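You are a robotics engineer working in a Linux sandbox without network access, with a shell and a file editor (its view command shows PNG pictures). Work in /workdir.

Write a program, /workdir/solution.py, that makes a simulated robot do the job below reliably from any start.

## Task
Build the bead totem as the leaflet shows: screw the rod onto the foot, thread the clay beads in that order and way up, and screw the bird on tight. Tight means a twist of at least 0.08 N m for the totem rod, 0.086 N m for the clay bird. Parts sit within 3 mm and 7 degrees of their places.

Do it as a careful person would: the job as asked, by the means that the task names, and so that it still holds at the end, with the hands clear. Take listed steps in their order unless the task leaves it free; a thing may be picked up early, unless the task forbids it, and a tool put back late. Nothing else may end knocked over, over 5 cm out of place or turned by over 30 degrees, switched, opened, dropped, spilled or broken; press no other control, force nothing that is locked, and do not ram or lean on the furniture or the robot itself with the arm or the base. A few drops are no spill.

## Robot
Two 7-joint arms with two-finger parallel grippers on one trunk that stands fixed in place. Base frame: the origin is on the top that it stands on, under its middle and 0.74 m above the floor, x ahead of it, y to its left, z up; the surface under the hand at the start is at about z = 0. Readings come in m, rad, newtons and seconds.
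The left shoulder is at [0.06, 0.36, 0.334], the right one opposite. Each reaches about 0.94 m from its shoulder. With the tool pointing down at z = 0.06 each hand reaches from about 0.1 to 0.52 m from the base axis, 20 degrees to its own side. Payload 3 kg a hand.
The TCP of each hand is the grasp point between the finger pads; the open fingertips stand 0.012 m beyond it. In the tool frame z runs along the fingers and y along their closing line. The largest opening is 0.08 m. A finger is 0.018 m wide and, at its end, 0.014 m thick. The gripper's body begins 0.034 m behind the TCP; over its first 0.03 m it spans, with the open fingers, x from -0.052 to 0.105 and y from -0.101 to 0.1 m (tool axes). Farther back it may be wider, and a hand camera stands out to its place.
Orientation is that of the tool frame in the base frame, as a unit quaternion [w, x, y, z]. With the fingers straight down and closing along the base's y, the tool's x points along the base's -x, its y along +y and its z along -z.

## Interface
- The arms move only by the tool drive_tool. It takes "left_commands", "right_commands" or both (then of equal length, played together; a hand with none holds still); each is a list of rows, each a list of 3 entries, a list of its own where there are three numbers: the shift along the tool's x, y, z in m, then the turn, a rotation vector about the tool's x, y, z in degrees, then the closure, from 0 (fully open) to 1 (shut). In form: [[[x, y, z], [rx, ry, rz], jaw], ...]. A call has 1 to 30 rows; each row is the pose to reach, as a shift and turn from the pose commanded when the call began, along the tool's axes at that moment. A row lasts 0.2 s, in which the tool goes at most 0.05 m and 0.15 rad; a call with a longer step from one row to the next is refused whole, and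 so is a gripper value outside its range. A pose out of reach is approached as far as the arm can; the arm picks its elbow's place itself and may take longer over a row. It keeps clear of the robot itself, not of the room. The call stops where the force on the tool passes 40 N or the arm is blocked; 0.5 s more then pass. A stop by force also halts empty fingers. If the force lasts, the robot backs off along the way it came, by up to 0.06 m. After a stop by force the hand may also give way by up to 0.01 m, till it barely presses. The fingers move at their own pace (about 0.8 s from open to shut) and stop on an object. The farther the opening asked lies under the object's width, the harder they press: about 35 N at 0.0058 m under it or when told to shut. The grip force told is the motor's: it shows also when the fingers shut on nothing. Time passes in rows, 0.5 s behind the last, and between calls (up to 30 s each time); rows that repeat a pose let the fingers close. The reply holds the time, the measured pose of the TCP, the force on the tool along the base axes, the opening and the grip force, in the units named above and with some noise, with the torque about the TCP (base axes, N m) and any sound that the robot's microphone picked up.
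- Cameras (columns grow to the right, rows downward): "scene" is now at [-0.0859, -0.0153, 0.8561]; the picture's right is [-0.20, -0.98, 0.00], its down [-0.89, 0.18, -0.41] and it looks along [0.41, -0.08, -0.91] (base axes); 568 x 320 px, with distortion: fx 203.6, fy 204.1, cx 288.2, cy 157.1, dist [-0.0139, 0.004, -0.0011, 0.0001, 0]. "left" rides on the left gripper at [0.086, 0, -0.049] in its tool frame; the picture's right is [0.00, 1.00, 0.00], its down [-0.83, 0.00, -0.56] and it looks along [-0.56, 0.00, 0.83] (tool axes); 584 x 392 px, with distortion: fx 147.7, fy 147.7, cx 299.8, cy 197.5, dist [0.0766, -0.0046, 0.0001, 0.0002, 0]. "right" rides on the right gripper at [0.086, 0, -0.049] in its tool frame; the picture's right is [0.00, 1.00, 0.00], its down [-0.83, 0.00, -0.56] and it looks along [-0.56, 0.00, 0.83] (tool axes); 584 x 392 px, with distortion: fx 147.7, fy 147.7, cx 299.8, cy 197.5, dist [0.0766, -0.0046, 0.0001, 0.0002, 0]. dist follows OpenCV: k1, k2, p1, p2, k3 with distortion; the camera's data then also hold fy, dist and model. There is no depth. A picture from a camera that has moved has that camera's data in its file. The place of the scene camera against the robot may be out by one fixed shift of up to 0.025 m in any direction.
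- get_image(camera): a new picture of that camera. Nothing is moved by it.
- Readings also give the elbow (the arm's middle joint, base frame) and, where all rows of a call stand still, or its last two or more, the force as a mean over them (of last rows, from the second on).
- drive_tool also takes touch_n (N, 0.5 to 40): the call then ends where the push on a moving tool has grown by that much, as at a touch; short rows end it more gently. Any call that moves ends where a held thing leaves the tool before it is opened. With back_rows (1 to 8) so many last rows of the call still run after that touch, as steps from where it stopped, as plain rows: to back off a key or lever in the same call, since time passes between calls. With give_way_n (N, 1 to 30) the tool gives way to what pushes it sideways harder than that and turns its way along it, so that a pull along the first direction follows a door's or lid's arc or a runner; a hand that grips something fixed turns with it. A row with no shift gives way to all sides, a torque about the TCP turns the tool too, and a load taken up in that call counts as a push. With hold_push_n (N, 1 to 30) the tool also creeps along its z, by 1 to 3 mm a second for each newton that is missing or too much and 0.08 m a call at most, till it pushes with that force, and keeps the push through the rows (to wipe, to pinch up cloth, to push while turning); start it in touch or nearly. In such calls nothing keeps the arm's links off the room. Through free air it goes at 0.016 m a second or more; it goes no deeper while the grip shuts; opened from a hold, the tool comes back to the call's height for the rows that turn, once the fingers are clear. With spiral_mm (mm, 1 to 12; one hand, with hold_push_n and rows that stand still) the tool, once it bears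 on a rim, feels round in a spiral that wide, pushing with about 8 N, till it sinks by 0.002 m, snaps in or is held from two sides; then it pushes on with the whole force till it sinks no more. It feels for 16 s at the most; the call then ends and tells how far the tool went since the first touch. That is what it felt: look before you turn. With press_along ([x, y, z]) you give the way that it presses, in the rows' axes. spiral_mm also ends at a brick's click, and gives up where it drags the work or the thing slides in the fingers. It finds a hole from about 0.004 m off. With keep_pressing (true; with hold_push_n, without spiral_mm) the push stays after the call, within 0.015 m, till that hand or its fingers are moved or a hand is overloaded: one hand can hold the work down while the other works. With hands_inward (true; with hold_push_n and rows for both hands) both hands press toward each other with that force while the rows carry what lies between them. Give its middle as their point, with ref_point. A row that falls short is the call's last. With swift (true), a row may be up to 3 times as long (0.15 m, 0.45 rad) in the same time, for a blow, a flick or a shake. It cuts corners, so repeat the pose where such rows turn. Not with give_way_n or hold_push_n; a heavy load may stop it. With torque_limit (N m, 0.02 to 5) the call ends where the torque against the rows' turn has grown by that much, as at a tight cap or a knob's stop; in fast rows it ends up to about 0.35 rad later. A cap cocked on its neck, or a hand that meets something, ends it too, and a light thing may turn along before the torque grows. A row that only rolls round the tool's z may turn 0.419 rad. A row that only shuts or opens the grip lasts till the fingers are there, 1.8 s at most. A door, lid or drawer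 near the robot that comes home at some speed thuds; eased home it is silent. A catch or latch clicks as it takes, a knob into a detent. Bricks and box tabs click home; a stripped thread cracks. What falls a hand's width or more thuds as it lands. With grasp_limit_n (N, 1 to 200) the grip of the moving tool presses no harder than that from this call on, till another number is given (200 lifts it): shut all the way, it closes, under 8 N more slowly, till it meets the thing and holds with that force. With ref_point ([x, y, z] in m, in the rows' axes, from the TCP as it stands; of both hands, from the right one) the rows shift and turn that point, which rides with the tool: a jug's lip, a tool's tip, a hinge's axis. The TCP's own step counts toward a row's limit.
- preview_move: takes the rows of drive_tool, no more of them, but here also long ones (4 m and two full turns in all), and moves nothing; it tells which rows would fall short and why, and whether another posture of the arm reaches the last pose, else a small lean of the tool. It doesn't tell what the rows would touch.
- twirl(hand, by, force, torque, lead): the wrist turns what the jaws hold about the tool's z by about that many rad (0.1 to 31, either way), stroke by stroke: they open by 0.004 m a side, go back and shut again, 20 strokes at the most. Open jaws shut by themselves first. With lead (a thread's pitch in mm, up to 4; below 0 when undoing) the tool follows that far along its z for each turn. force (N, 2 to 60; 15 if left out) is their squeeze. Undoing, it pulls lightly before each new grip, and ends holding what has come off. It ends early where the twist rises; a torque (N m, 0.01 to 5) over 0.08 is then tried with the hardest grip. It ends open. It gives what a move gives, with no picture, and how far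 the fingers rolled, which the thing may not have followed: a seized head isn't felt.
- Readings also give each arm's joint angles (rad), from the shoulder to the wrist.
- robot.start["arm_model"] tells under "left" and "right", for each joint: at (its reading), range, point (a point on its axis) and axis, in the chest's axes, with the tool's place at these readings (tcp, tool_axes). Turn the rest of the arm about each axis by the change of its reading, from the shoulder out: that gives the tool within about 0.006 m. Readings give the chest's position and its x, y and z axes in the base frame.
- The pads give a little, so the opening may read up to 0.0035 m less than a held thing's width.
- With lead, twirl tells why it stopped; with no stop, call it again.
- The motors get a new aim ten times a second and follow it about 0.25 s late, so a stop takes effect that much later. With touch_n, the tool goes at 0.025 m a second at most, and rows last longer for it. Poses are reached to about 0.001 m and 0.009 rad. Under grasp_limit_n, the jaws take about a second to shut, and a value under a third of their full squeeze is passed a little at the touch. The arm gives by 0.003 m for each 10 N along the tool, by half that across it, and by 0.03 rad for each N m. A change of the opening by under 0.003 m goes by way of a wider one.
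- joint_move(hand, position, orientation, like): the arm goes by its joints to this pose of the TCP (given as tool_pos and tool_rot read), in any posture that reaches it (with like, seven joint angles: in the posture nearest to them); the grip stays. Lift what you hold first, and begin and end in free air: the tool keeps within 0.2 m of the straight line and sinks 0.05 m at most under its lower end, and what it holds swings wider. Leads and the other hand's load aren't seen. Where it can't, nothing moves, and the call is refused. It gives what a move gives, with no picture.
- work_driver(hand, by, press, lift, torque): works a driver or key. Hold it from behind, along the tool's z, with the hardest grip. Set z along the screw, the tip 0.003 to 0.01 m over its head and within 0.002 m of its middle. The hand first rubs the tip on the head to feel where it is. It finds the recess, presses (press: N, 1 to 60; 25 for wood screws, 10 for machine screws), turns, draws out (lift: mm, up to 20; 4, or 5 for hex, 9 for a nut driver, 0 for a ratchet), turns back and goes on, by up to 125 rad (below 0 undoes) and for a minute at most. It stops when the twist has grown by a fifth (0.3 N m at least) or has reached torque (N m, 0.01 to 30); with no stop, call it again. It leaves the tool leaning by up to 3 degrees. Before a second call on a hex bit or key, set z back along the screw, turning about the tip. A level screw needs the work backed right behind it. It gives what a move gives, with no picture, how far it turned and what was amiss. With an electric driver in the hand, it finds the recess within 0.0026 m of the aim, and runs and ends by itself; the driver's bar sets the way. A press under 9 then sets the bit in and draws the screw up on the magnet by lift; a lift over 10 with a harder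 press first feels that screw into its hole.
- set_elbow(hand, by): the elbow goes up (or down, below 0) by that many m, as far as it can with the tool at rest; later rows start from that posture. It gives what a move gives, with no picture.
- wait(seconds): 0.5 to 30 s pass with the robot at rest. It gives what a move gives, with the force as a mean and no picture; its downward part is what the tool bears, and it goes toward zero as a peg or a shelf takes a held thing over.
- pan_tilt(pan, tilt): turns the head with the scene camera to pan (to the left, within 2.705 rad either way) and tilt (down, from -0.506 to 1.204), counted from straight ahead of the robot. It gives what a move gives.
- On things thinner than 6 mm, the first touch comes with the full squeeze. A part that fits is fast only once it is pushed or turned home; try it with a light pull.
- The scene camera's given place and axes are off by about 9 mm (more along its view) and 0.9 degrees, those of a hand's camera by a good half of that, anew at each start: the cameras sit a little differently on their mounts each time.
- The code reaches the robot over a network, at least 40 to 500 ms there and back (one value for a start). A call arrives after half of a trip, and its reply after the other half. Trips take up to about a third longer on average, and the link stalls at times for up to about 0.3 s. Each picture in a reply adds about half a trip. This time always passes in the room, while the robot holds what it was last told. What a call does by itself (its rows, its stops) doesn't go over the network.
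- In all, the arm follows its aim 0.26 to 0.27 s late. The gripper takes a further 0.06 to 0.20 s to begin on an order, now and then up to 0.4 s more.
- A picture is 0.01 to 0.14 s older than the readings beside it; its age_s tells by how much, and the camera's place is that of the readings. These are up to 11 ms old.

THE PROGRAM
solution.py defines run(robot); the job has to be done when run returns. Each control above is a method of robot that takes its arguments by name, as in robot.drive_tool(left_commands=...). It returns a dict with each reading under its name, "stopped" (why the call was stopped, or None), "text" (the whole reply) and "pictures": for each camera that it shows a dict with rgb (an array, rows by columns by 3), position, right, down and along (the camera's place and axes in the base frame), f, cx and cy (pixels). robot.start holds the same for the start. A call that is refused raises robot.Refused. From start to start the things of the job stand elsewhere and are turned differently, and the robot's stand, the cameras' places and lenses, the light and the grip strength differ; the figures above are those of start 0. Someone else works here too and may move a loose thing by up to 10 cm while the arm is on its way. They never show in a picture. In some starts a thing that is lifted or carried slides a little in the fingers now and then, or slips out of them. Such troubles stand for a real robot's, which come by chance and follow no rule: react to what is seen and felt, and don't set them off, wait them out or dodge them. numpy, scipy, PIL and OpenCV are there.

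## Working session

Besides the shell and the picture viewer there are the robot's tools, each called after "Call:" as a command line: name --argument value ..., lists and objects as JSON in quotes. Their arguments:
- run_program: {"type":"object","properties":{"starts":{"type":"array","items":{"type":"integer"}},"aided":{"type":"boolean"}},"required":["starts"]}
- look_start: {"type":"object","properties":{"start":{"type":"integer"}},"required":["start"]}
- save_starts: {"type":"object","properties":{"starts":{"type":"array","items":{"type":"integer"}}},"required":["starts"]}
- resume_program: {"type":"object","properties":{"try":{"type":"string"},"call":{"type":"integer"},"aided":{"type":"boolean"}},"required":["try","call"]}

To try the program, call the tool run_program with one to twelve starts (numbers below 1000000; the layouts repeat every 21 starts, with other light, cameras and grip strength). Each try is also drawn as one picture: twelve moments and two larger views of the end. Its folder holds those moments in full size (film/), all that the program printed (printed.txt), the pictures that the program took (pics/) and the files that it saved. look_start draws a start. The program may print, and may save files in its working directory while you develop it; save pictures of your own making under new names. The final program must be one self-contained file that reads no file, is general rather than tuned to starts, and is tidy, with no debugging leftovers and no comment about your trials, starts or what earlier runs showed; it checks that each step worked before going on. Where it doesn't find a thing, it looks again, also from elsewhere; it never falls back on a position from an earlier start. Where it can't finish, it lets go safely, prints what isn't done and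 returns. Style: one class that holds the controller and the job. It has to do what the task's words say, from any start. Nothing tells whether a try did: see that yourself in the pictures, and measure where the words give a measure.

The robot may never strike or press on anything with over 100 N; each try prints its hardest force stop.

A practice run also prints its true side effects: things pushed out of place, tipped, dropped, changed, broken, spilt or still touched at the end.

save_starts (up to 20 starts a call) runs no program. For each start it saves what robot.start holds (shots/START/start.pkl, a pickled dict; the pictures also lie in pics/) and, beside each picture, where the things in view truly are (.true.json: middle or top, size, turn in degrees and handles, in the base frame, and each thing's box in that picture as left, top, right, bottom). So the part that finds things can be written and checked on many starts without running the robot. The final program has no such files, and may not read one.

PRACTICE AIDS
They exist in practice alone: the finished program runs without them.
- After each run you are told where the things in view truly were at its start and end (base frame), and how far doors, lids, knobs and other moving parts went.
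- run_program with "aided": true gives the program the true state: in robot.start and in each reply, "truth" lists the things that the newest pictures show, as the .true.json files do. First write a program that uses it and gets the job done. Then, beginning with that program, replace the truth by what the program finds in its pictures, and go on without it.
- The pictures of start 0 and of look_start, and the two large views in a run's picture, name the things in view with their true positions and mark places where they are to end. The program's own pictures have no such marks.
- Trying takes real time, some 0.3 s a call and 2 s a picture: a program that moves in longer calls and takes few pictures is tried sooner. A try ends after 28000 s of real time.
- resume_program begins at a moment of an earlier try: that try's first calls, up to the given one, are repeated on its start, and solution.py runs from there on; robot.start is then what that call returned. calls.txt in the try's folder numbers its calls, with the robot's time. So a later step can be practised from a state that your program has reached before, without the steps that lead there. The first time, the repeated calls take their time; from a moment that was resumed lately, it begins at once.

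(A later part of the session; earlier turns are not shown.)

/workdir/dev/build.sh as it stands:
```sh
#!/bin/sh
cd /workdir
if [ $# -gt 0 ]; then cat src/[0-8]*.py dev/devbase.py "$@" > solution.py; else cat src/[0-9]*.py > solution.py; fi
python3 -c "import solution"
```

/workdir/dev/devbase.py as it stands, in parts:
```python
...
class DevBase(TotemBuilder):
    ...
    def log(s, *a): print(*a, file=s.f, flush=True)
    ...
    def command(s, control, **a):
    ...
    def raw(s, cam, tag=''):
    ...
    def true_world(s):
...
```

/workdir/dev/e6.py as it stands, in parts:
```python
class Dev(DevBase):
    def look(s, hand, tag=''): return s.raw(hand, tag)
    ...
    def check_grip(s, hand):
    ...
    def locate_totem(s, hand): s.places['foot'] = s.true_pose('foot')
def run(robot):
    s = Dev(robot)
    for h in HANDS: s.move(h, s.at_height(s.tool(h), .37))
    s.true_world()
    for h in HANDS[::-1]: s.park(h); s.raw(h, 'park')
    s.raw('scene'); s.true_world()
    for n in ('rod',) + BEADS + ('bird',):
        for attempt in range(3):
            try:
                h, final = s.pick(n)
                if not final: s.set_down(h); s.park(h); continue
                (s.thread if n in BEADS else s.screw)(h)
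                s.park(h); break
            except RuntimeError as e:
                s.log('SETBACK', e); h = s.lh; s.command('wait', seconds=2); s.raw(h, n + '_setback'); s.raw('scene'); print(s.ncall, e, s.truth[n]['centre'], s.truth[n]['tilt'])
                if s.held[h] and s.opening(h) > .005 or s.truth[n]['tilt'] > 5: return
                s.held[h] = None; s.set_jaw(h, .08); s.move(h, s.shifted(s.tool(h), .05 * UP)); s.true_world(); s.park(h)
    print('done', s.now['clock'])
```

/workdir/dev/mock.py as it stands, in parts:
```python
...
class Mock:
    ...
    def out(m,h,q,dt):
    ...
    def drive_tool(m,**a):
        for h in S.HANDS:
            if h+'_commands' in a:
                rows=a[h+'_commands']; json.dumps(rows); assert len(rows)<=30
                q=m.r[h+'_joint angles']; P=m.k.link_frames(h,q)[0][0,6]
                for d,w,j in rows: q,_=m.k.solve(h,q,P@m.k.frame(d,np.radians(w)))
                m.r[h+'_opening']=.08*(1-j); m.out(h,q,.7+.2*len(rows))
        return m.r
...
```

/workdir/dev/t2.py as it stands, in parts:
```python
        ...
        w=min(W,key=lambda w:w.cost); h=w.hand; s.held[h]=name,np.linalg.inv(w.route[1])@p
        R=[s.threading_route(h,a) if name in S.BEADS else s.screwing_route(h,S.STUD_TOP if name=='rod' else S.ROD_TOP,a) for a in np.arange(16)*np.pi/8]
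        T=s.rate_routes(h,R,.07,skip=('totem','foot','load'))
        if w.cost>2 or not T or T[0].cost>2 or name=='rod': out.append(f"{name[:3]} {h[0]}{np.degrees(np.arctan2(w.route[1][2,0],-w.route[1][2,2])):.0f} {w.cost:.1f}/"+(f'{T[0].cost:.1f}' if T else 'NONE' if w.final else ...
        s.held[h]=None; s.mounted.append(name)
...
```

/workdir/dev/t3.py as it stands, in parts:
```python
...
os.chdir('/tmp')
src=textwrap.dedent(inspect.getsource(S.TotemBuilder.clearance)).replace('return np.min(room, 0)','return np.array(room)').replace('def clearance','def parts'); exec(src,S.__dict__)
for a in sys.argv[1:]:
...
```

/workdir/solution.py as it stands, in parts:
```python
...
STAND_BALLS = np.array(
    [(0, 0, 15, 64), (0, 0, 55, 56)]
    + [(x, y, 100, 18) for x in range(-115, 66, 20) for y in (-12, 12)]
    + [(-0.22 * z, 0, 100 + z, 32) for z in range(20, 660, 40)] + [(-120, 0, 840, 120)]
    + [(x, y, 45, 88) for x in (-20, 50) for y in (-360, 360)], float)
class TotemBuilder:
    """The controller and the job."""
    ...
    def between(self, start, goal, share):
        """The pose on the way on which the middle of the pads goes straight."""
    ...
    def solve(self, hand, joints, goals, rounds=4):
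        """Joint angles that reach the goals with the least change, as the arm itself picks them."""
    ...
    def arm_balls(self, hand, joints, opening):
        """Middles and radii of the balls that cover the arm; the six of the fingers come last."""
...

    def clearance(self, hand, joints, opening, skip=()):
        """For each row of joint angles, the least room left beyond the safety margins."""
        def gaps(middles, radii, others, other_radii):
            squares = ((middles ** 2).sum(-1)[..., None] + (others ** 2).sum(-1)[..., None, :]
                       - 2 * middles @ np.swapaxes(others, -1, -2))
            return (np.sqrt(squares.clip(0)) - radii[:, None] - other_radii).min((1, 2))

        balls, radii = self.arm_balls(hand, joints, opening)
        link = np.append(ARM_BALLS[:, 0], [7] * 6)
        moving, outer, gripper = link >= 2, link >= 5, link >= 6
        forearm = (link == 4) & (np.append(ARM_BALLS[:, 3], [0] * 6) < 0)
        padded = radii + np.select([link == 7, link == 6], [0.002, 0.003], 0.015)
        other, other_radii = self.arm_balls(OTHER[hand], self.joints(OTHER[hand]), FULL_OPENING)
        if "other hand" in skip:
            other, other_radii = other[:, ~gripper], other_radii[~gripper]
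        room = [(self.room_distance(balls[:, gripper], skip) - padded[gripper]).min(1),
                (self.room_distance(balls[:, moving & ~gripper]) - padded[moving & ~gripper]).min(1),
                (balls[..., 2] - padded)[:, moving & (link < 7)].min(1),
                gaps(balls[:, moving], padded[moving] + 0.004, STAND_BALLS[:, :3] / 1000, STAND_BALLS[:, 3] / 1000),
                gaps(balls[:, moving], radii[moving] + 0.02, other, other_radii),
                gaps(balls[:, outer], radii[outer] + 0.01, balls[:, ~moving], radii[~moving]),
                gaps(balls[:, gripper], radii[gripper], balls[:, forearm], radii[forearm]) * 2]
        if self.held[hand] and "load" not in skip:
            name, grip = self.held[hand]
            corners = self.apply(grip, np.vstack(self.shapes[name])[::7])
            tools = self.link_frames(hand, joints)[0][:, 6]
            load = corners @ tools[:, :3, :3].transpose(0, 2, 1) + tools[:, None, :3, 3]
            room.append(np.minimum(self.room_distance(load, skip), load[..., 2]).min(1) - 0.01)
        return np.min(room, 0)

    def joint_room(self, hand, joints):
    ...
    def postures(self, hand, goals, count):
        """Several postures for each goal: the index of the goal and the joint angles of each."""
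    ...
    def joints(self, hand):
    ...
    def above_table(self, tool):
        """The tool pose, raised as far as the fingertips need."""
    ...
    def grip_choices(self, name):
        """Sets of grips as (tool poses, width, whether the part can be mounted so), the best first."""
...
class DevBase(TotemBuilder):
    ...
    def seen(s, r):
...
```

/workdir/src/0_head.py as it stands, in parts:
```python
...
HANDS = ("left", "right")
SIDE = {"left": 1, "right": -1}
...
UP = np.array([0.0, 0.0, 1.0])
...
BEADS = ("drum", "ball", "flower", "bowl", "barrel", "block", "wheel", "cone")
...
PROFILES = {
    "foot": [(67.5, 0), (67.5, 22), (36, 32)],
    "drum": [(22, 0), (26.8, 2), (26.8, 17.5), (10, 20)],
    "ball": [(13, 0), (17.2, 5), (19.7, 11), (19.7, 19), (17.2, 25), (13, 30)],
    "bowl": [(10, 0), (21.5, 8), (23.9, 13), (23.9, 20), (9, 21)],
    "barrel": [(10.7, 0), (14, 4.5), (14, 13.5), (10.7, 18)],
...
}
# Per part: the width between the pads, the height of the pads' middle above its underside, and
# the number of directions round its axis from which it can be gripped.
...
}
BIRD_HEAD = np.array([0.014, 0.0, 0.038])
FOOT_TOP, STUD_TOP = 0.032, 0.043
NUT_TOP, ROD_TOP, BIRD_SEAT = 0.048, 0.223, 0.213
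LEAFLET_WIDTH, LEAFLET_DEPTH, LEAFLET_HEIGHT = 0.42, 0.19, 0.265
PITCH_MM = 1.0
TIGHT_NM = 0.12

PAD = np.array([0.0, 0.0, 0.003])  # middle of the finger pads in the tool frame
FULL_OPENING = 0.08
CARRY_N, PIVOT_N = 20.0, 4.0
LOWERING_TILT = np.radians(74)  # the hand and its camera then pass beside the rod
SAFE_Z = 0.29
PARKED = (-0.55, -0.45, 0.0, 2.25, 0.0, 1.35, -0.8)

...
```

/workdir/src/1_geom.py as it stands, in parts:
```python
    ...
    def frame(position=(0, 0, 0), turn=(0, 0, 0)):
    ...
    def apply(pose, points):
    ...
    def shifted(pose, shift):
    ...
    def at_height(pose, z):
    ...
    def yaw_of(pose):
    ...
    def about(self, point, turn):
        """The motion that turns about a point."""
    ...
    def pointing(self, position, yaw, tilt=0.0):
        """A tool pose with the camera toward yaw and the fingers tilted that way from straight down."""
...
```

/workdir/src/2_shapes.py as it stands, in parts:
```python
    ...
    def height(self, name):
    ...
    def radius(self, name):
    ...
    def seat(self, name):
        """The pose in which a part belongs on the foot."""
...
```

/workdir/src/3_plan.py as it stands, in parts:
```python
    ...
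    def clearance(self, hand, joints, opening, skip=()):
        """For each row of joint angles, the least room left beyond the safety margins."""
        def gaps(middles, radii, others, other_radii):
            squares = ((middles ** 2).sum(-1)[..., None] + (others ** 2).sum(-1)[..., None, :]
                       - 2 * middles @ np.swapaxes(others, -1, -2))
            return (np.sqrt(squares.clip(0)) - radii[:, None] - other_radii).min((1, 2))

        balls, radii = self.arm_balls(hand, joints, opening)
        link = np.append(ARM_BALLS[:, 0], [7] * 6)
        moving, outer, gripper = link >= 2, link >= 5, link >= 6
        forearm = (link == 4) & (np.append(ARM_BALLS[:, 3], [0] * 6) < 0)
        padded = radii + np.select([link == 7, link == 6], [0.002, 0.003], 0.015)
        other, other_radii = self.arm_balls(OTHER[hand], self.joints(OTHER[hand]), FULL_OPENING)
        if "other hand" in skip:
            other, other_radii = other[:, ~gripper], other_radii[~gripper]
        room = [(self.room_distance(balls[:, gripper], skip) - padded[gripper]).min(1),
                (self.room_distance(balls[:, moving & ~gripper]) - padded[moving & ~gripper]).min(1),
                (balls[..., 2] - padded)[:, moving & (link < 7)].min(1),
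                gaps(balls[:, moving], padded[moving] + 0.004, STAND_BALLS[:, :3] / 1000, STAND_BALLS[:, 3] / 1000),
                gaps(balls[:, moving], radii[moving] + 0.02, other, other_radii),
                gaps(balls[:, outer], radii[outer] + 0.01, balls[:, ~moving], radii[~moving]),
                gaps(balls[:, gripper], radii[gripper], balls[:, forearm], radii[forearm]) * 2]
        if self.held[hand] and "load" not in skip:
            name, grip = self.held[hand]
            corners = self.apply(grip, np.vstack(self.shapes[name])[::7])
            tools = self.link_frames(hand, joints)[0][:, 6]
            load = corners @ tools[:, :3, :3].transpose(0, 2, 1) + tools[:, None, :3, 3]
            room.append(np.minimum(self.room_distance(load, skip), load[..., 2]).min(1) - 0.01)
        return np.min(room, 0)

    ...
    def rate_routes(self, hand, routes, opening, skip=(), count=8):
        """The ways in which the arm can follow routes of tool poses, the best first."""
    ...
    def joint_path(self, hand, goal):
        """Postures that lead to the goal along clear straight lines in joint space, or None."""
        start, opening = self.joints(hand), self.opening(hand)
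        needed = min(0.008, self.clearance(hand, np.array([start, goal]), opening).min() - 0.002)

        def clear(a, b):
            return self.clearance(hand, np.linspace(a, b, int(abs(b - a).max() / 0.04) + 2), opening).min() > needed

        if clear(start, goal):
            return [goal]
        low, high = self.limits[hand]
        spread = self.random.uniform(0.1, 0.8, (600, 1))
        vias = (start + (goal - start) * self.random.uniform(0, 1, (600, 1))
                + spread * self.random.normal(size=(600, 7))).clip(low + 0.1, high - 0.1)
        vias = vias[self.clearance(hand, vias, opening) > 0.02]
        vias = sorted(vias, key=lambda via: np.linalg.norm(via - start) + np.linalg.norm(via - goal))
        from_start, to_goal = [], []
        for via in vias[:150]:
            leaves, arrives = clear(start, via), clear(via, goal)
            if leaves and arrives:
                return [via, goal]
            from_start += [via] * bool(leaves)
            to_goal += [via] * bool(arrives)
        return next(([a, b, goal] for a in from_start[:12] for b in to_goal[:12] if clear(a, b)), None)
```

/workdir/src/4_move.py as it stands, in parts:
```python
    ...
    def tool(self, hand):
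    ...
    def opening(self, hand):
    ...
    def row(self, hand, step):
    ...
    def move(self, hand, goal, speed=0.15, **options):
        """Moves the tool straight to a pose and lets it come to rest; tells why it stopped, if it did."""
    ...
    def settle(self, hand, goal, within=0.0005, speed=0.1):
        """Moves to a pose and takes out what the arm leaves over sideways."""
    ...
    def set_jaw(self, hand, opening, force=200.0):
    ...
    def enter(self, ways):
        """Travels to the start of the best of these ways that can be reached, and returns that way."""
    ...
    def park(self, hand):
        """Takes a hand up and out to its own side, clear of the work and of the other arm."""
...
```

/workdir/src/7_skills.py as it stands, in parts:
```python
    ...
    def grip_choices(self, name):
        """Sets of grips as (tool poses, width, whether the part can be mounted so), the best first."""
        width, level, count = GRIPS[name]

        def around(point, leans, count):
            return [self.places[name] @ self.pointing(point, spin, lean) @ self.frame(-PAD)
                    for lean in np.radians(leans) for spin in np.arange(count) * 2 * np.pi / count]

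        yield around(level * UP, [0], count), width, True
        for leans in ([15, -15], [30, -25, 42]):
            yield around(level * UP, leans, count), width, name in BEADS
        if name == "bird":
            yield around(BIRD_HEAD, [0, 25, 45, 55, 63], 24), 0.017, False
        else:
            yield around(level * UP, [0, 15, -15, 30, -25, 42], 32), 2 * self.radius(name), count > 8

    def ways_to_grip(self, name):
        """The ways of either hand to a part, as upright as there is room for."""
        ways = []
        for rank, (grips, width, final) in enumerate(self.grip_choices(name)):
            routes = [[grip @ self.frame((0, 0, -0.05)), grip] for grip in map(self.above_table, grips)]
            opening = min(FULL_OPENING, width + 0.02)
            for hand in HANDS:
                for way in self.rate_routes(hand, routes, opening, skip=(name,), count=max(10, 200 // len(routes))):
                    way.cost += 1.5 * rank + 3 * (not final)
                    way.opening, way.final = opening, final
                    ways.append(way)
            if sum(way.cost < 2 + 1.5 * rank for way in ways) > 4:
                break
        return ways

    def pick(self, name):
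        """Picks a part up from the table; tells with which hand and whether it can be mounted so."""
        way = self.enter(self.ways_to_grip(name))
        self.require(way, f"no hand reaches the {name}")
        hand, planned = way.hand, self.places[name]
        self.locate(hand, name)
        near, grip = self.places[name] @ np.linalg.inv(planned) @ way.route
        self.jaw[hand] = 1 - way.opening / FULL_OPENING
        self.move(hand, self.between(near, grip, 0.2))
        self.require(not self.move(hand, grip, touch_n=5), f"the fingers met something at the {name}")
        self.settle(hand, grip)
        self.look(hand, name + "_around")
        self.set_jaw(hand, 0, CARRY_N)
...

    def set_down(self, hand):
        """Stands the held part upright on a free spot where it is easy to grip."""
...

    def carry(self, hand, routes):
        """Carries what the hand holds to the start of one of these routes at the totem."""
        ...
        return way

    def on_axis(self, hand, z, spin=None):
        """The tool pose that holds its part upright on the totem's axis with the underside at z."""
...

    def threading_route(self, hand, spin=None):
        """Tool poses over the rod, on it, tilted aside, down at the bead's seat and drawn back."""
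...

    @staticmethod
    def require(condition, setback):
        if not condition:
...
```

```bash
cd /workdir
python3 - <<'E'
s=open('src/0_head.py').read()
a=s.index('# Per part: the width'); b=s.index('BIRD_HEAD =')
s=s[:a]+'''# Per part: its width between the pads, the lowest and highest level at which it is that wide, and
# the number of directions round its axis from which it is gripped.
GRIPS = {
    "rod": (0.008, 0.147, 0.177, 16), "drum": (0.054, 0.002, 0.018, 16), "ball": (0.040, 0.011, 0.019, 16),
    "flower": (0.052, 0.001, 0.015, 8), "bowl": (0.048, 0.012, 0.020, 16), "barrel": (0.028, 0.004, 0.014, 16),
    "block": (0.032, 0.001, 0.019, 4), "wheel": (0.044, 0.003, 0.012, 16), "cone": (0.042, 0.000, 0.008, 16),
    "bird": (0.026, 0.017, 0.025, 2),
}
'''+s[b:]
s=s.replace("0.42, 0.19, 0.265","0.42, 0.145, 0.265").replace("PARKED = (-0.55, -0.45, 0.0, 2.25, 0.0, 1.35, -0.8)","PARKED = (-0.55, -0.35, 0.0, 1.85, 0.0, 1.5, -0.8)")
s=s.replace("PITCH_MM = 1.0\nTIGHT_NM = 0.12\n","PITCH = 0.001\nSNUG_NM = 0.07\nTIGHT_NM = (0.125, 0.105, 0.092)  # the first that the grip and the loose foot can bear\n")
open('src/0_head.py','w').write(s)

s=open('src/3_plan.py').read()
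s=s.replace("radii[moving] + 0.02, other","radii[moving] + 0.07, other")
s=s.replace('''        if "other hand" in skip:
            other, other_radii = other[:, ~gripper], other_radii[~gripper]
''','')
a=s.index("        needed = min("); b=s.index("        if clear(start, goal)")
s=s[:a]+'''        ends = np.array([start, goal])
        at_ends = self.clearance(hand, ends, opening) - 0.004

        def clear(a, b):
            line = np.linspace(a, b, int(abs(b - a).max() / 0.04) + 2)
            needed = (at_ends + 0.03 * abs(line[:, None] - ends).max(2)).min(1).clip(None, 0.02)
            return (self.clearance(hand, line, opening) > needed).all()

'''+s[b:]
s=s.replace("opening) > 0.02]","opening) > 0.03]")
open('src/3_plan.py','w').write(s)

s=open('src/7_skills.py').read()
s=s.replace("width, level, count = GRIPS[name]\n","width, low, high, count = GRIPS[name]\n")
a=s.index("        def around("); b=s.index("    def ways_to_grip")
s=s[:a]+'''        def around(leans, spins):
            return [self.places[name] @ self.pointing((low + high) / 2 * UP, spin, lean) @ self.frame(-PAD)
                    for lean in np.radians(leans) for spin in np.radians(spins)]

        square, oblique = np.arange(count) * 360 / count, np.arange(0, 360, 11.25)
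        yield around([0], square), width, True
        for leans in ([15, -15], [30, -25, 42]):
            yield around(leans, square), width, name in BEADS
        if name == "bird":
            yield around([0, 20, 35, 45, 51], oblique[abs(oblique % 180 - 90) > 20]), 0.05, False
        else:
            yield around([0, 15, -15, 30, -25, 42], oblique), 2 * self.radius(name), name in PROFILES

'''+s[b:]
s=s.replace("        self.settle(hand, grip)\n","        self.settle(hand, grip, 0.001)\n")
a=s.index("    def threading_route"); b=s.index("    @staticmethod\n    def require")
s=s[:a]+'''    def contact(self, hand):
        """The lowest and highest level of the held part that the pads bear on."""
        name, grip = self.held[hand]
        _, low, high, _ = GRIPS[name]
        level = self.apply(np.linalg.inv(grip), PAD)[2]
        return max(low, level - 0.009), min(high, level + 0.009)

    def threading_route(self, hand, spin=None):
        """Tool poses over the rod, on it, tilted aside, down at the bead's seat and drawn back."""
        name, grip = self.held[hand]
        level = np.mean(self.contact(hand))
        release = max(self.seat(name)[2, 3] + 0.004, 0.065 - level)
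        swivel = max(ROD_TOP - 0.029 - level, release)
        entered = tilted = self.on_axis(hand, swivel, spin)
        if swivel > release:
            swing = LOWERING_TILT - np.arctan2(entered[2, 0], -entered[2, 2])
            tilted = entered @ self.about(self.apply(grip, level * UP), (0, swing, 0))
        lowered = self.shifted(tilted, (release - swivel) * UP)
        return [self.on_axis(hand, ROD_TOP + 0.04, spin), entered, tilted, lowered, lowered @ self.frame((0, 0, -0.06))]

    def put_over(self, hand, top):
        """Lowers the held part with its hole over the end of the stud or rod at this height."""
        self.settle(hand, self.on_axis(hand, top + 0.008))
        self.check_grip(hand)
        return self.move(hand, self.on_axis(hand, top - 0.008), 0.01, touch_n=3)

    def thread(self, hand):
        """Threads the held bead and guides it down. The bead swivels in a light grip as the hand tilts."""
        name = self.held[hand][0]
        self.carry(hand, [self.threading_route(hand, spin) for spin in np.arange(16) * np.pi / 8])
        self.put_over(hand, ROD_TOP)
        _, entered, tilted, lowered, clear = self.threading_route(hand)
        self.require(not self.move(hand, entered, 0.02, touch_n=10), f"the {name} sticks on the rod")
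        if tilted is not entered:
            self.set_jaw(hand, 0, PIVOT_N)
            self.move(hand, tilted, 0.06)
            self.move(hand, lowered, touch_n=10)
        self.set_jaw(hand, min(FULL_OPENING, GRIPS[name][0] + 0.02))
        self.held[hand] = None
        self.move(hand, self.tool(hand) @ self.frame((0, 0, -0.06)))
        self.mounted.append(name)
        self.set_jaw(hand, FULL_OPENING)
        self.look(hand, name + "_seated")

    def roll(self, hand, angle, step, sink=0.0, **options):
        """Sets the jaws, then rolls the tool round its own axis; tells why it stopped, if it did."""
        turns = np.degrees(np.linspace(0, angle, int(abs(angle) / step) + 2)).tolist()
        rows = [[[0, 0, sink], [0, 0, turn], self.jaw[hand]] for turn in turns + turns[-1:]]
        return self.command("drive_tool", **{hand + "_commands": [self.row(hand, np.eye(4))] + rows}, **options)

    def stroke(self, hand, home, gap, angle, torque, **options):
        """Grips, turns, lets go and swings back home; tells whether the twist reached the torque."""
        self.jaw[hand] = 1.0
        stopped = self.roll(hand, angle, angle / 12, torque_limit=torque, grasp_limit_n=200, **options)
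        reached = "torque" in (stopped or "")
        if reached and torque > SNUG_NM:
            self.roll(hand, 0.05, 0.03)
        turned = (self.yaw_of(home) - self.yaw_of(self.tool(hand)) + 1) % (2 * np.pi) - 1
        home[2, 3] -= PITCH * turned / (2 * np.pi)
        self.jaw[hand] = 1 - gap / FULL_OPENING
        self.roll(hand, -turned, 0.4, float(self.tool(hand)[2, 3] - home[2, 3]))
        return reached

    def screwing_route(self, hand, top, spin):
        over, on = self.on_axis(hand, top + 0.04, spin), self.on_axis(hand, top - 0.008, spin)
        return [over, on] + [self.on_axis(hand, top - 0.008, spin - turn) for turn in (1.7, 3.4)]

    def screw(self, hand):
        name = self.held[hand][0]
        top, gap = (STUD_TOP, 0.02) if name == "rod" else (ROD_TOP, FULL_OPENING)
        self.carry(hand, [self.screwing_route(hand, top, spin) for spin in np.arange(16) * np.pi / 8])
        self.put_over(hand, top)
        self.log("rests at", (self.tool(hand) @ self.held[hand][1])[:3, 3])
        home = self.on_axis(hand, top - 0.0045)
        self.stroke(hand, home, gap, np.pi, SNUG_NM, hold_push_n=2)
        self.look(hand, name + "_stroke")
        self.require(self.truth[name]["tilt"] < 8, "fell")
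        for stroke in range(24):
            if self.stroke(hand, home, gap, np.pi, SNUG_NM):
                self.look(hand, name + "_snug")
                if name == "bird":
                    return print("bird snug", self.ncall)
                if any(self.stroke(hand, home, gap, 0.35, torque) for torque in TIGHT_NM):
                    break
        self.set_jaw(hand, FULL_OPENING)
        self.held[hand] = None
        self.mounted.append(name)
        self.move(hand, self.shifted(self.tool(hand), 0.06 * UP))
        self.look(hand, name + "_seated")

'''+s[b:]
open('src/7_skills.py','w').write(s)

s=open('dev/e6.py').read()
a=s.index('def run(')
s=s[:a]+'''def run(robot):
    s = Dev(robot)
    for h in HANDS: s.move(h, s.at_height(s.tool(h), .37))
    s.clutter = np.array([[.3, 0, 2, .265]])
    C = s.room_distance
    s.room_distance = lambda p, skip=(): np.where(p[..., 0] > .2, C(p, skip), p[..., 2] - .2)
    s.park('right')
    for h in HANDS:
        m = SIDE[h]
        for x, y, z, az, tilt in [(.40, .40, .33, 180, 15), (.33, .10, .31, 175, -5), (.30, .10, .31, 135, 40), (.33, .16, .31, 80, 0), (.38, .08, .31, 15, 20), (.33, .05, .31, -70, 10)]:
            w = s.enter(s.rate_routes(h, [[s.pointing([x, m * y, z], m * np.radians(az), np.radians(tilt))]], .08, count=40))
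            s.command('wait', seconds=.5); s.raw(h, 'sv')
        s.park(h)
    s.room_distance = C; s.true_world()
    for n in ('rod',) + BEADS + ('bird',):
        for attempt in range(4):
            try:
                h, final = s.pick(n)
                if not final: s.set_down(h); s.park(h); continue
                (s.thread if n in BEADS else s.screw)(h)
                if n == 'bird': return
                s.park(h); break
            except RuntimeError as e:
                s.log('SETBACK', e); h = s.lh; s.command('wait', seconds=2); s.raw(h, n + '_setback'); s.raw('scene'); print(s.ncall, e, s.truth[n]['centre'], s.truth[n]['tilt'])
                if s.held[h] and s.opening(h) > .005 or s.truth[n]['tilt'] > 5: return
                s.held[h] = None; s.set_jaw(h, .08); s.move(h, s.tool(h) @ s.frame((0, 0, -.04))); s.true_world(); s.park(h)
        else: return
    print('done', s.now['clock'])
'''
open('dev/e6.py','w').write(s)
E
dev/build.sh dev/e6.py; export OMP_NUM_THREADS=1 OPENBLAS_NUM_THREADS=1; sed -i 's/w.cost>2 or not T or T\[0\].cost>2/w.cost>4 or not T or T[0].cost>3/; s/ or name==.rod.:/:/; s/{w.cost:.1f}\//{w.cost:.1f}{"" if w.final else "R"}\//' dev/t2.py; sed -i "s/{\"\" if w.final else \"R\"}/{'' if w.final else 'R'}/" dev/t2.py; python3 dev/t2.py $(seq 0 10) > /tmp/a.txt & python3 dev/t2.py $(seq 11 20) > /tmp/b.txt; wait; cat /tmp/a.txt /tmp/b.txt | tr '\n' ';'
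```

```text
0 rod r0 4.6/2.0|flo r-15 4.4/1.7|bow r42 4.3/0.1|bar l0 0.3/NONE 5;1 rod r0 4.6/2.0|blo l-15 4.8/NONE|whe l0 0.8/NONE 5;2 rod r0 4.6/2.0|bal l0 0.5/NONE|bar l0 0.3/NONE|blo r-25 5.7/2.0|whe l0 0.1/NONE 4;3  5;4 rod r0 4.6/2.0|bar r-15 5.8/1.9|whe l-15 2.1/NONE 5;5 rod r-15 5.8R/1.1|blo r-25 6.3/1.9 4;6 rod l42 6.6R/relay|bal l0 2.6/NONE|flo r42 7.6/0.1|blo l0 0.9/NONE|bir l45 8.8R/relay 4;7 rod r-15 5.8R/2.0|bal l30 4.9/0.3|con r0 5.6/0.8 4;8  2;9 rod r-15 5.8R/2.0|bir r0 8.0R/0.8 3;10 rod r-15 5.8R/1.1|dru r0 4.4/0.8|bird NONE [0.084 0.024] 4;11  5;12 rod l42 6.6R/relay|bal l0 0.5/NONE|flo r42 6.7/0.2|blo r-15 9.1R/relay|bir l0 1.6/NONE 5;13 rod r-15 5.8R/1.1 4;14 rod r-15 5.8R/1.1 5;15 rod r-15 5.8R/2.0|bal l0 0.3/NONE|whe r-25 5.3/1.1|con r30 5.5/0.1 5;16 rod r-15 5.8R/1.1 4;17 rod r-15 5.8R/1.1 3;18 rod r0 4.6/2.0|bar l0 0.4/NONE|blo l0 0.3/NONE|whe r30 6.2/0.2 3;19 rod r0 4.6/2.0|bar l0 0.5/NONE|blo l-25 5.7/NONE|bir l0 0.3/NONE 3;20 rod r-15 5.8R/1.1 4;
```

```bash
cd /workdir && cat > /tmp/t.py <<'E'
import sys; sys.path.insert(0,'dev')
from mock import *
import solution as S, inspect, textwrap
os.chdir('/tmp')
src=textwrap.dedent(inspect.getsource(S.TotemBuilder.clearance)).replace('return np.min(room, 0)','return np.array(room)').replace('def clearance','def parts'); exec(src,S.__dict__)
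for n,P in((0,lambda s:[s.pointing((.28,-.15,.277),a) for a in np.arange(8)*np.pi/4]),(5,lambda s:[s.pointing((.32,-.34,.226),a) for a in np.arange(8)*np.pi/4])):
    m=Mock(n); s=S.DevBase(m); s.true_world()
    for h in S.HANDS: s.now=m.out(h,np.array(S.PARKED),0)
    G=np.array(P(s)); i,q=s.postures('left',G,8); R=S.parts(s,'left',q,.05); o,ro=s.arm_balls('right',s.joints('right'),.08); o=o[0]
    for k in np.argsort(-R.min(0))[:3]:
        b,r=s.arm_balls('left',q[k],.05); b=b[0]; E=np.linalg.norm(b[:,None]-o,axis=2)-r[:,None]-ro; u,v=np.unravel_index(E.argmin(),E.shape)
        print(i[k],(R[:,k]*1000).round(),q[k].round(2),u,v,o[v])
E
python3 /tmp/t.py
```

```text
1 [228. 315. 303. 137.  39. 326. 228.] [ 1.36  0.08 -0.2   2.12  0.02  0.94 -1.21] 47 5 [ 0.0966 -0.3003  0.334 ]
1 [228. 315. 303. 125.  39. 309. 230.] [ 2.06  0.13 -0.92  2.11  0.13  0.95 -1.28] 47 5 [ 0.0966 -0.3003  0.334 ]
1 [228. 315. 303. 151.  39. 308. 226.] [ 0.16  0.16  1.03  2.11 -0.16  0.95 -1.08] 47 5 [ 0.0966 -0.3003  0.334 ]
3 [ 22. 130. 252. 199. -12. 417. 229.] [ 0.55  1.15  1.24  1.18 -1.05  1.45  0.84] 17 5 [ 0.0966 -0.3003  0.334 ]
7 [ 22. 130. 252. 199. -13. 416. 230.] [ 0.56  1.12  1.19  1.19 -1.01  1.43 -2.31] 17 5 [ 0.0966 -0.3003  0.334 ]
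3 [ 22. 130. 252. 199. -13. 416. 231.] [ 0.56  1.11  1.17  1.19 -0.99  1.42  0.83] 17 5 [ 0.0966 -0.3003  0.334 ]
```

```bash
cd /workdir && cat > /tmp/t.py <<'E'
import sys; sys.path.insert(0,'dev')
from mock import *
import solution as S, inspect, textwrap
os.chdir('/tmp')
src=textwrap.dedent(inspect.getsource(S.TotemBuilder.clearance)).replace('return np.min(room, 0)','return np.array(room)').replace('def clearance','def parts'); exec(src,S.__dict__)
m=Mock(0); s=S.DevBase(m); s.true_world()
for h in S.HANDS: s.now=m.out(h,np.array(S.PARKED),0)
for k in ('rod',)+S.BEADS[:4]: s.places.pop(k); s.mounted.append(k)
h='left'; s.held[h]='barrel',np.linalg.inv(s.pointing((0,0,.014),0))
for a in np.arange(9,16):
    R=s.threading_route(h,a*np.pi/8); i,q=s.postures(h,np.array(R[:1]),20); C=np.ones((7,len(q))); sl=np.ones(len(q)); jump=np.zeros(len(q)); q0=q
    for A,B in zip(R,R[1:]):
        for t in np.linspace(0,1,8):
            p=q; q,ok=s.solve(h,q,s.between(A,B,t)); C=np.minimum(C,S.parts(s,h,q,.05,('totem','foot','load'))); sl=np.minimum(sl,s.joint_room(h,q)); jump=np.maximum(jump,abs(q-p).max(1))
    k=np.minimum(C.min(0),sl/5).argmax(); print(a*22.5,(C[:,k]*1000).round(),sl[k].round(2),jump[k].round(2),q0[k].round(1),q[k].round(1))
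E
python3 /tmp/t.py
```

```text
202.5 [ 73. -19. 106. 145.  -7. 299. 201.] 0.34 0.22 [ 0.4  0.1  0.8  2.1 -0.1  0.9  1.6] [-0.1  0.9  0.9  1.9  0.5  1.3  0.9]
225.0 [102.  37. 106.  80. -12. 276. 192.] 0.3 0.21 [ 2.3  0.2 -1.2  2.1  0.2  1.   1.8] [ 1.4  0.5 -0.7  2.2  1.6  1.6  0.5]
247.5 [110.  83. 106. -34. -37. 186. 178.] 0.3 0.22 [-0.6 -0.8  1.6  2.1  0.8  1.2  1.8] [-1.3 -0.5  2.1  2.5  2.   1.5  0.5]
270.0 [122.  -7.  20. 107.  17. 124. 227.] -0.06 0.35 [-0.2  0.9  1.6  2.  -1.   1.3 -2.9] [-0.7  1.7  1.2  2.4 -2.9  0.2 -2.2]
292.5 [136.  71.  92.  77.  -3.  80. 232.] -0.37 0.38 [-0.2  0.9  1.6  2.  -0.9  1.3 -2.5] [-0.5  1.2  1.3  2.7 -3.2  0.9 -1.2]
315.0 [147.  83. 106.  11.  -7. 162. 212.] 0.35 1.19 [ 1.5  0.1 -0.3  2.1  0.   0.9 -2.8] [ 2.   0.2 -0.6  2.6 -2.4  0.9 -0.2]
337.5 [153.  83. 106. -56. -17. 210. 233.] 0.23 0.43 [ 1.7  0.1 -0.6  2.1  0.1  0.9 -2.4] [ 2.6  0.6 -1.1  2.5 -1.7  0.7 -0.3]
```

```bash
cd /workdir && python3 dev/t4.py '009_start6/*rod_setback*' '009_start6/*bird_setback*' | sed 's/.*stand/stand/'
```

```text
stand 0.147 9 [0.15 0.08 0.48] [-74.8   0.  440. ] other 0.011 17 5
stand 0.147 9 [0.15 0.08 0.49] [-74.8   0.  440. ] other 0.024 17 5
stand 0.159 9 [0.16 0.08 0.48] [-74.8   0.  440. ] other 0.028 17 5
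stand 0.049 48 [0.1  0.06 0.04] [ 0.  0. 15.] other 0.051 17 5
stand 0.033 42 [0.1  0.04 0.16] [ 65.  12. 100.] other 0.071 17 5
stand 0.036 42 [0.11 0.03 0.16] [ 65.  12. 100.] other 0.058 17 5
```

```bash
cd /workdir && sed -i 's/radii\[moving\] + 0.07, other/radii[moving] + 0.022, other/' src/3_plan.py && dev/build.sh dev/e6.py; export OMP_NUM_THREADS=1 OPENBLAS_NUM_THREADS=1; python3 dev/t2.py $(seq 0 10) > /tmp/a.txt & python3 dev/t2.py $(seq 11 20) > /tmp/b.txt; wait; cat /tmp/a.txt /tmp/b.txt | tr '\n' ';'; sed -i "s/m.r\[h+'_opening'\]=.08\*(1-j)/m.r[h+'_opening']=max(.055,.08*(1-j))/" dev/mock.py; python3 dev/mock.py 6; grep -c travel /tmp/mock/log.txt; head -30 /tmp/mock/log.txt | cut -c1-60 | grep travel | tr '\n' ' '
```

```text
0 rod r0 4.6/2.0|bow r42 4.3/0.1 4;1 rod r0 4.6/2.0 5;2 rod r0 4.6/2.0|blo r-25 5.7/2.0 5;3  4;4 rod r0 4.6/2.0 4;5 blo l-25 5.5/0.6 4;6 rod l42 6.1R/relay|flo r42 7.6/0.1|bir l45 8.8R/3.5 6;7 rod l-15 5.0R/0.1|bal l-25 4.4/NONE 5;8  3;9 rod l-15 5.0R/0.1|bir l20 8.3R/0.0 5;10 bird NONE [0.084 0.024] 3;11  4;12 rod l42 6.1R/relay|flo l42 5.7/0.2|blo r-15 9.1R/relay 5;13  4;14  4;15 rod l-15 5.0R/0.1|bal l0 0.3/NONE|whe l-25 4.1/NONE 5;16  4;17  4;18 rod r0 4.6/2.0|whe r30 6.2/0.2 5;19 rod r0 4.6/2.0 5;20  3;67 rod was moved [0.27, -0.39, 0.107] 0
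94 rod was moved [0.27, -0.39, 0.107] 0
ok 129.0 3.7354698181152344
31
#3 6.0 park/travel r [0.4544, -0.6018, 0.5761] F [0.3, -0.1, #4 9.0 travel l [0.4, 0.4, 0.33] F [0.7, -0.5, -0.3] o 0.08  #7 12.0 travel l [0.33, 0.1, 0.31] F [0.7, -0.5, -0.3] o 0.0 #10 15.0 travel l [0.2973, 0.0788, 0.3264] F [0.7, -0.5, -0. #11 18.0 travel l [0.3, 0.1, 0.31] F [0.7, -0.5, -0.3] o 0.0 #14 21.0 travel l [0.33, 0.16, 0.31] F [0.7, -0.5, -0.3] o 0 #17 24.0 travel l [0.38, 0.08, 0.31] F [0.7, -0.5, -0.3] o 0 #20 27.0 travel l [0.33, 0.05, 0.31] F [0.7, -0.5, -0.3] o 0 #23 30.0 park/travel l [0.4544, 0.6018, 0.5761] F [0.7, -0.5 #24 33.0 travel r [0.4, -0.4, 0.33] F [0.3, -0.1, 0.0] o 0.0 #27 36.0 travel r [0.33, -0.1, 0.31] F [0.3, -0.1, 0.0] o 0. #30 39.0 travel r [0.3162, -0.1045, 0.3551] F [0.3, -0.1, 0. #31 42.0 travel r [0.3, -0.1, 0.31] F [0.3, -0.1, 0.0] o 0.0 #34 45.0 travel r [0.33, -0.16, 0.31] F [0.3, -0.1, 0.0] o 0 #37 48.0 travel r [0.38, -0.08, 0.31] F [0.3, -0.1, 0.0] o 0 #40 51.0 travel r [0.33, -0.05, 0.31] F [0.3, -0.1, 0.0] o 0 
```

```bash
cd /workdir && cat > dev/t3.py <<'E'
import sys; sys.path.insert(0,'dev')
from mock import *
import solution as S, inspect, textwrap
os.chdir('/tmp')
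src=textwrap.dedent(inspect.getsource(S.TotemBuilder.clearance)).replace('return np.min(room, 0)','return np.array(room)').replace('def clearance','def parts'); exec(src,S.__dict__)
for a in sys.argv[1:]:
    n,name=a.split(':'); m=Mock(int(n)); s=S.DevBase(m); s.true_world()
    for h in S.HANDS: s.now=m.out(h,np.array(S.PARKED),0)
    O=('rod',)+S.BEADS+('bird',)
    for k in O[:O.index(name)]: s.places.pop(k,0); s.mounted.append(k)
    G,w,_=list(s.grip_choices(name))[-1]; G=np.array([s.above_table(g) for g in G])
    for h in S.HANDS:
        i,q=s.postures(h,G,20); R=S.parts(s,h,q,min(.08,w+.02),(name,)); c=R.min(0); seen=set()
        for k in np.argsort(-c):
            if i[k] in seen: continue
            g=G[i[k]]; b,r=s.arm_balls(h,q[k],w+.02); b=b[0]; D=np.linalg.norm(b[:,None]-S.STAND_BALLS[:,:3]/1e3,axis=2)-r[:,None]-S.STAND_BALLS[:,3]/1e3; D[:8]=9; u,v=np.unravel_index(D.argmin(),D.shape)
            seen.add(i[k]); print('  ',h,'lean',round(np.degrees(np.arctan2(g[2,0],-g[2,2]))),'az',round(np.degrees(s.yaw_of(g))),(R[:,k]*1000).round(),'slack',s.joint_room(h,q[k]).round(2),u,S.STAND_BALLS[v])
            if len(seen)>3: break
E
python3 dev/t3.py 10:bird 9:bird
```

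```text
   left lean 51 az -154 [ 28.  19.   5.  -7. 197. 115. 232.] slack 0.3 42 [ 65.  12. 100.  18.]
   left lean 51 az -143 [ 26.  -3.   5.  -7. 215. 118. 227.] slack 0.33 42 [ 65.  12. 100.  18.]
   left lean 51 az -132 [ 28.   6.   5.  -7. 260. 109. 229.] slack 0.36 49 [ 0.  0. 15. 64.]
   left lean 45 az -132 [ 31.   9.  12. -12. 222. 116. 237.] slack 0.31 42 [ 65.  12. 100.  18.]
   right lean 51 az -154 [ 28.  34.   5.  -7.  66. 238. 241.] slack 0.76 42 [ 65.  12. 100.  18.]
   right lean 51 az -143 [ 26.  57.   5.  -7.  51. 256. 240.] slack 0.82 42 [ 65.  12. 100.  18.]
   right lean 51 az -132 [ 28.  54.   5.  -7.  71. 272. 240.] slack 0.87 48 [ 0.  0. 15. 64.]
   right lean 45 az -132 [ 31.  80.  12. -12.  39. 270. 238.] slack 0.83 42 [ 65.  12. 100.  18.]
   left lean 20 az 169 [ 13.  28.  40. 273. 195. 385. 243.] slack 0.14 42 [  50. -360.   45.   88.]
   left lean 20 az -146 [ 12.  30.  40. 117. 162. 363. 244.] slack 0.93 9 [-74.8   0.  440.   32. ]
   left lean 20 az 157 [ 11.  32.  40.  74. 115. 388. 239.] slack 0.73 9 [-66.   0. 400.  32.]
   left lean 35 az 67 [  9.  13.  24.  66.  70. 395. 220.] slack 0.77 9 [-66.   0. 400.  32.]
   right lean 0 az -146 [ 28.  37.  50. 195. 411. 210. 239.] slack 0.53 17 [  50. -360.   45.   88.]
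   right lean 0 az -135 [ 18.  34.  50. 194. 412. 211. 237.] slack 0.19 17 [  50. -360.   45.   88.]
   right lean 20 az 34 [ 17.  31.  40. 114. 351. 151. 175.] slack 0.09 17 [  50. -360.   45.   88.]
   right lean 0 az 146 [ 17.  27.  50. 194. 420. 213. 203.] slack 0.2 17 [  50. -360.   45.   88.]
```

```bash
cd /workdir && python3 - <<'E'
s=open('src/7_skills.py').read()
s=s.replace('''        def around(leans, spins):
            return [self.places[name] @ self.pointing((low + high) / 2 * UP, spin, lean) @ self.frame(-PAD)
''','''        def around(leans, spins, level=(low + high) / 2, pad=PAD):
            return [self.places[name] @ self.pointing(level * UP, spin, lean) @ self.frame(-pad)
''')
s=s.replace("around([0, 20, 35, 45, 51], oblique[abs(oblique % 180 - 90) > 20])","around([0, 20, 35, 48, 57], oblique[abs(oblique % 180 - 90) > 20], high, 2.3 * PAD)")
s=s.replace('''        ways = []
        for rank,''','''        ways = []
        mounting = {hand: self.mounting_cost(hand, name) for hand in HANDS}
        for rank,''').replace("1.5 * rank + 3 * (not final)","1.5 * rank + (mounting[hand] if final else 4)").replace("way.cost < 2 + 1.5 * rank","way.cost < 3 + 1.5 * rank")
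a=s.index("    def carry("); b=s.index("    def on_axis")
s=s[:a]+'''    def ways_to_mount(self, hand):
        """The ways in which a hand can bring what it holds to its seat."""
        name = self.held[hand][0]
        route = self.threading_route if name in BEADS else self.screwing_route
        ways = self.rate_routes(hand, [route(hand, spin) for spin in np.arange(32) * np.pi / 16],
                                GRIPS[name][0] + 0.02, skip=("totem", "foot", "load"), count=12)
        for way in ways:
            way.cost += 0.7 * bool(way.index * GRIPS[name][3] % 32 and name in BEADS)
        return ways

    def mounting_cost(self, hand, name):
        """How awkward it would be for this hand to mount a part, gripped from above."""
        self.held[hand] = name, np.linalg.inv(self.pointing((np.mean(GRIPS[name][1:3]) + PAD[2]) * UP, 0))
        costs = [way.cost for way in self.ways_to_mount(hand)]
        self.held[hand] = None
        return min(costs, default=10)

    def carry(self, hand):
        """Carries what the hand holds over the totem."""
        way = self.enter(self.ways_to_mount(hand))
        self.require(way, "the hand finds no way to the totem")
        self.check_grip(hand)
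        self.locate_totem(hand)
        return way

'''+s[b:]
s=s.replace("self.carry(hand, [self.threading_route(hand, spin) for spin in np.arange(16) * np.pi / 8])","self.carry(hand)").replace("self.carry(hand, [self.screwing_route(hand, top, spin) for spin in np.arange(16) * np.pi / 8])","self.carry(hand)")
s=s.replace('''    def screwing_route(self, hand, top, spin):
''','''    def screwing_route(self, hand, spin):
        top = STUD_TOP if self.held[hand][0] == "rod" else ROD_TOP
''')
open('src/7_skills.py','w').write(s)
s=open('src/0_head.py').read()
s=s.replace("PARKED = (-0.55, -0.35, 0.0, 1.85, 0.0, 1.5, -0.8)","PARKED = (0.2, -0.1, -0.9, 1.7, 0.0, 1.5, -0.8)")
open('src/0_head.py','w').write(s)
s=open('dev/t2.py').read()
a=s.index("        R=[s.thr"); b=s.index("        if w.cost>4")
s=s[:a]+"        T=sorted(s.ways_to_mount(h),key=lambda w:w.cost)\n"+s[b:].replace("w.cost>4","w.cost>5")
open('dev/t2.py','w').write(s)
E
dev/build.sh dev/e6.py; export OMP_NUM_THREADS=1 OPENBLAS_NUM_THREADS=1; python3 dev/t2.py $(seq 0 10) > /tmp/a.txt & python3 dev/t2.py $(seq 11 20) > /tmp/b.txt; wait; cat /tmp/a.txt /tmp/b.txt | tr '\n' ';'; python3 dev/mock.py 3
```

```text
0 dru l0 2.5/3.2|bow l42 5.3/0.1 13;1 blo l30 5.2/0.7 14;2 blo r-15 6.4/2.5 13;3  13;4  13;5 blo l-25 6.5/1.1 13;6 flo r42 9.4/0.1|bir r48 9.1R/1.2 12;7 bal l-25 5.2/4.2 13;8  14;9 bir l20 9.1R/0.0 15;10 bir r57 10.9R/0.4 15;11  15;12 flo r-25 8.0/2.3|blo l-15 10.2R/1.4 14;13  12;14  13;15  12;16  13;17  13;18 whe l30 7.0/0.0 14;19  13;20  14;ok 774.9 24.531413793563843
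```

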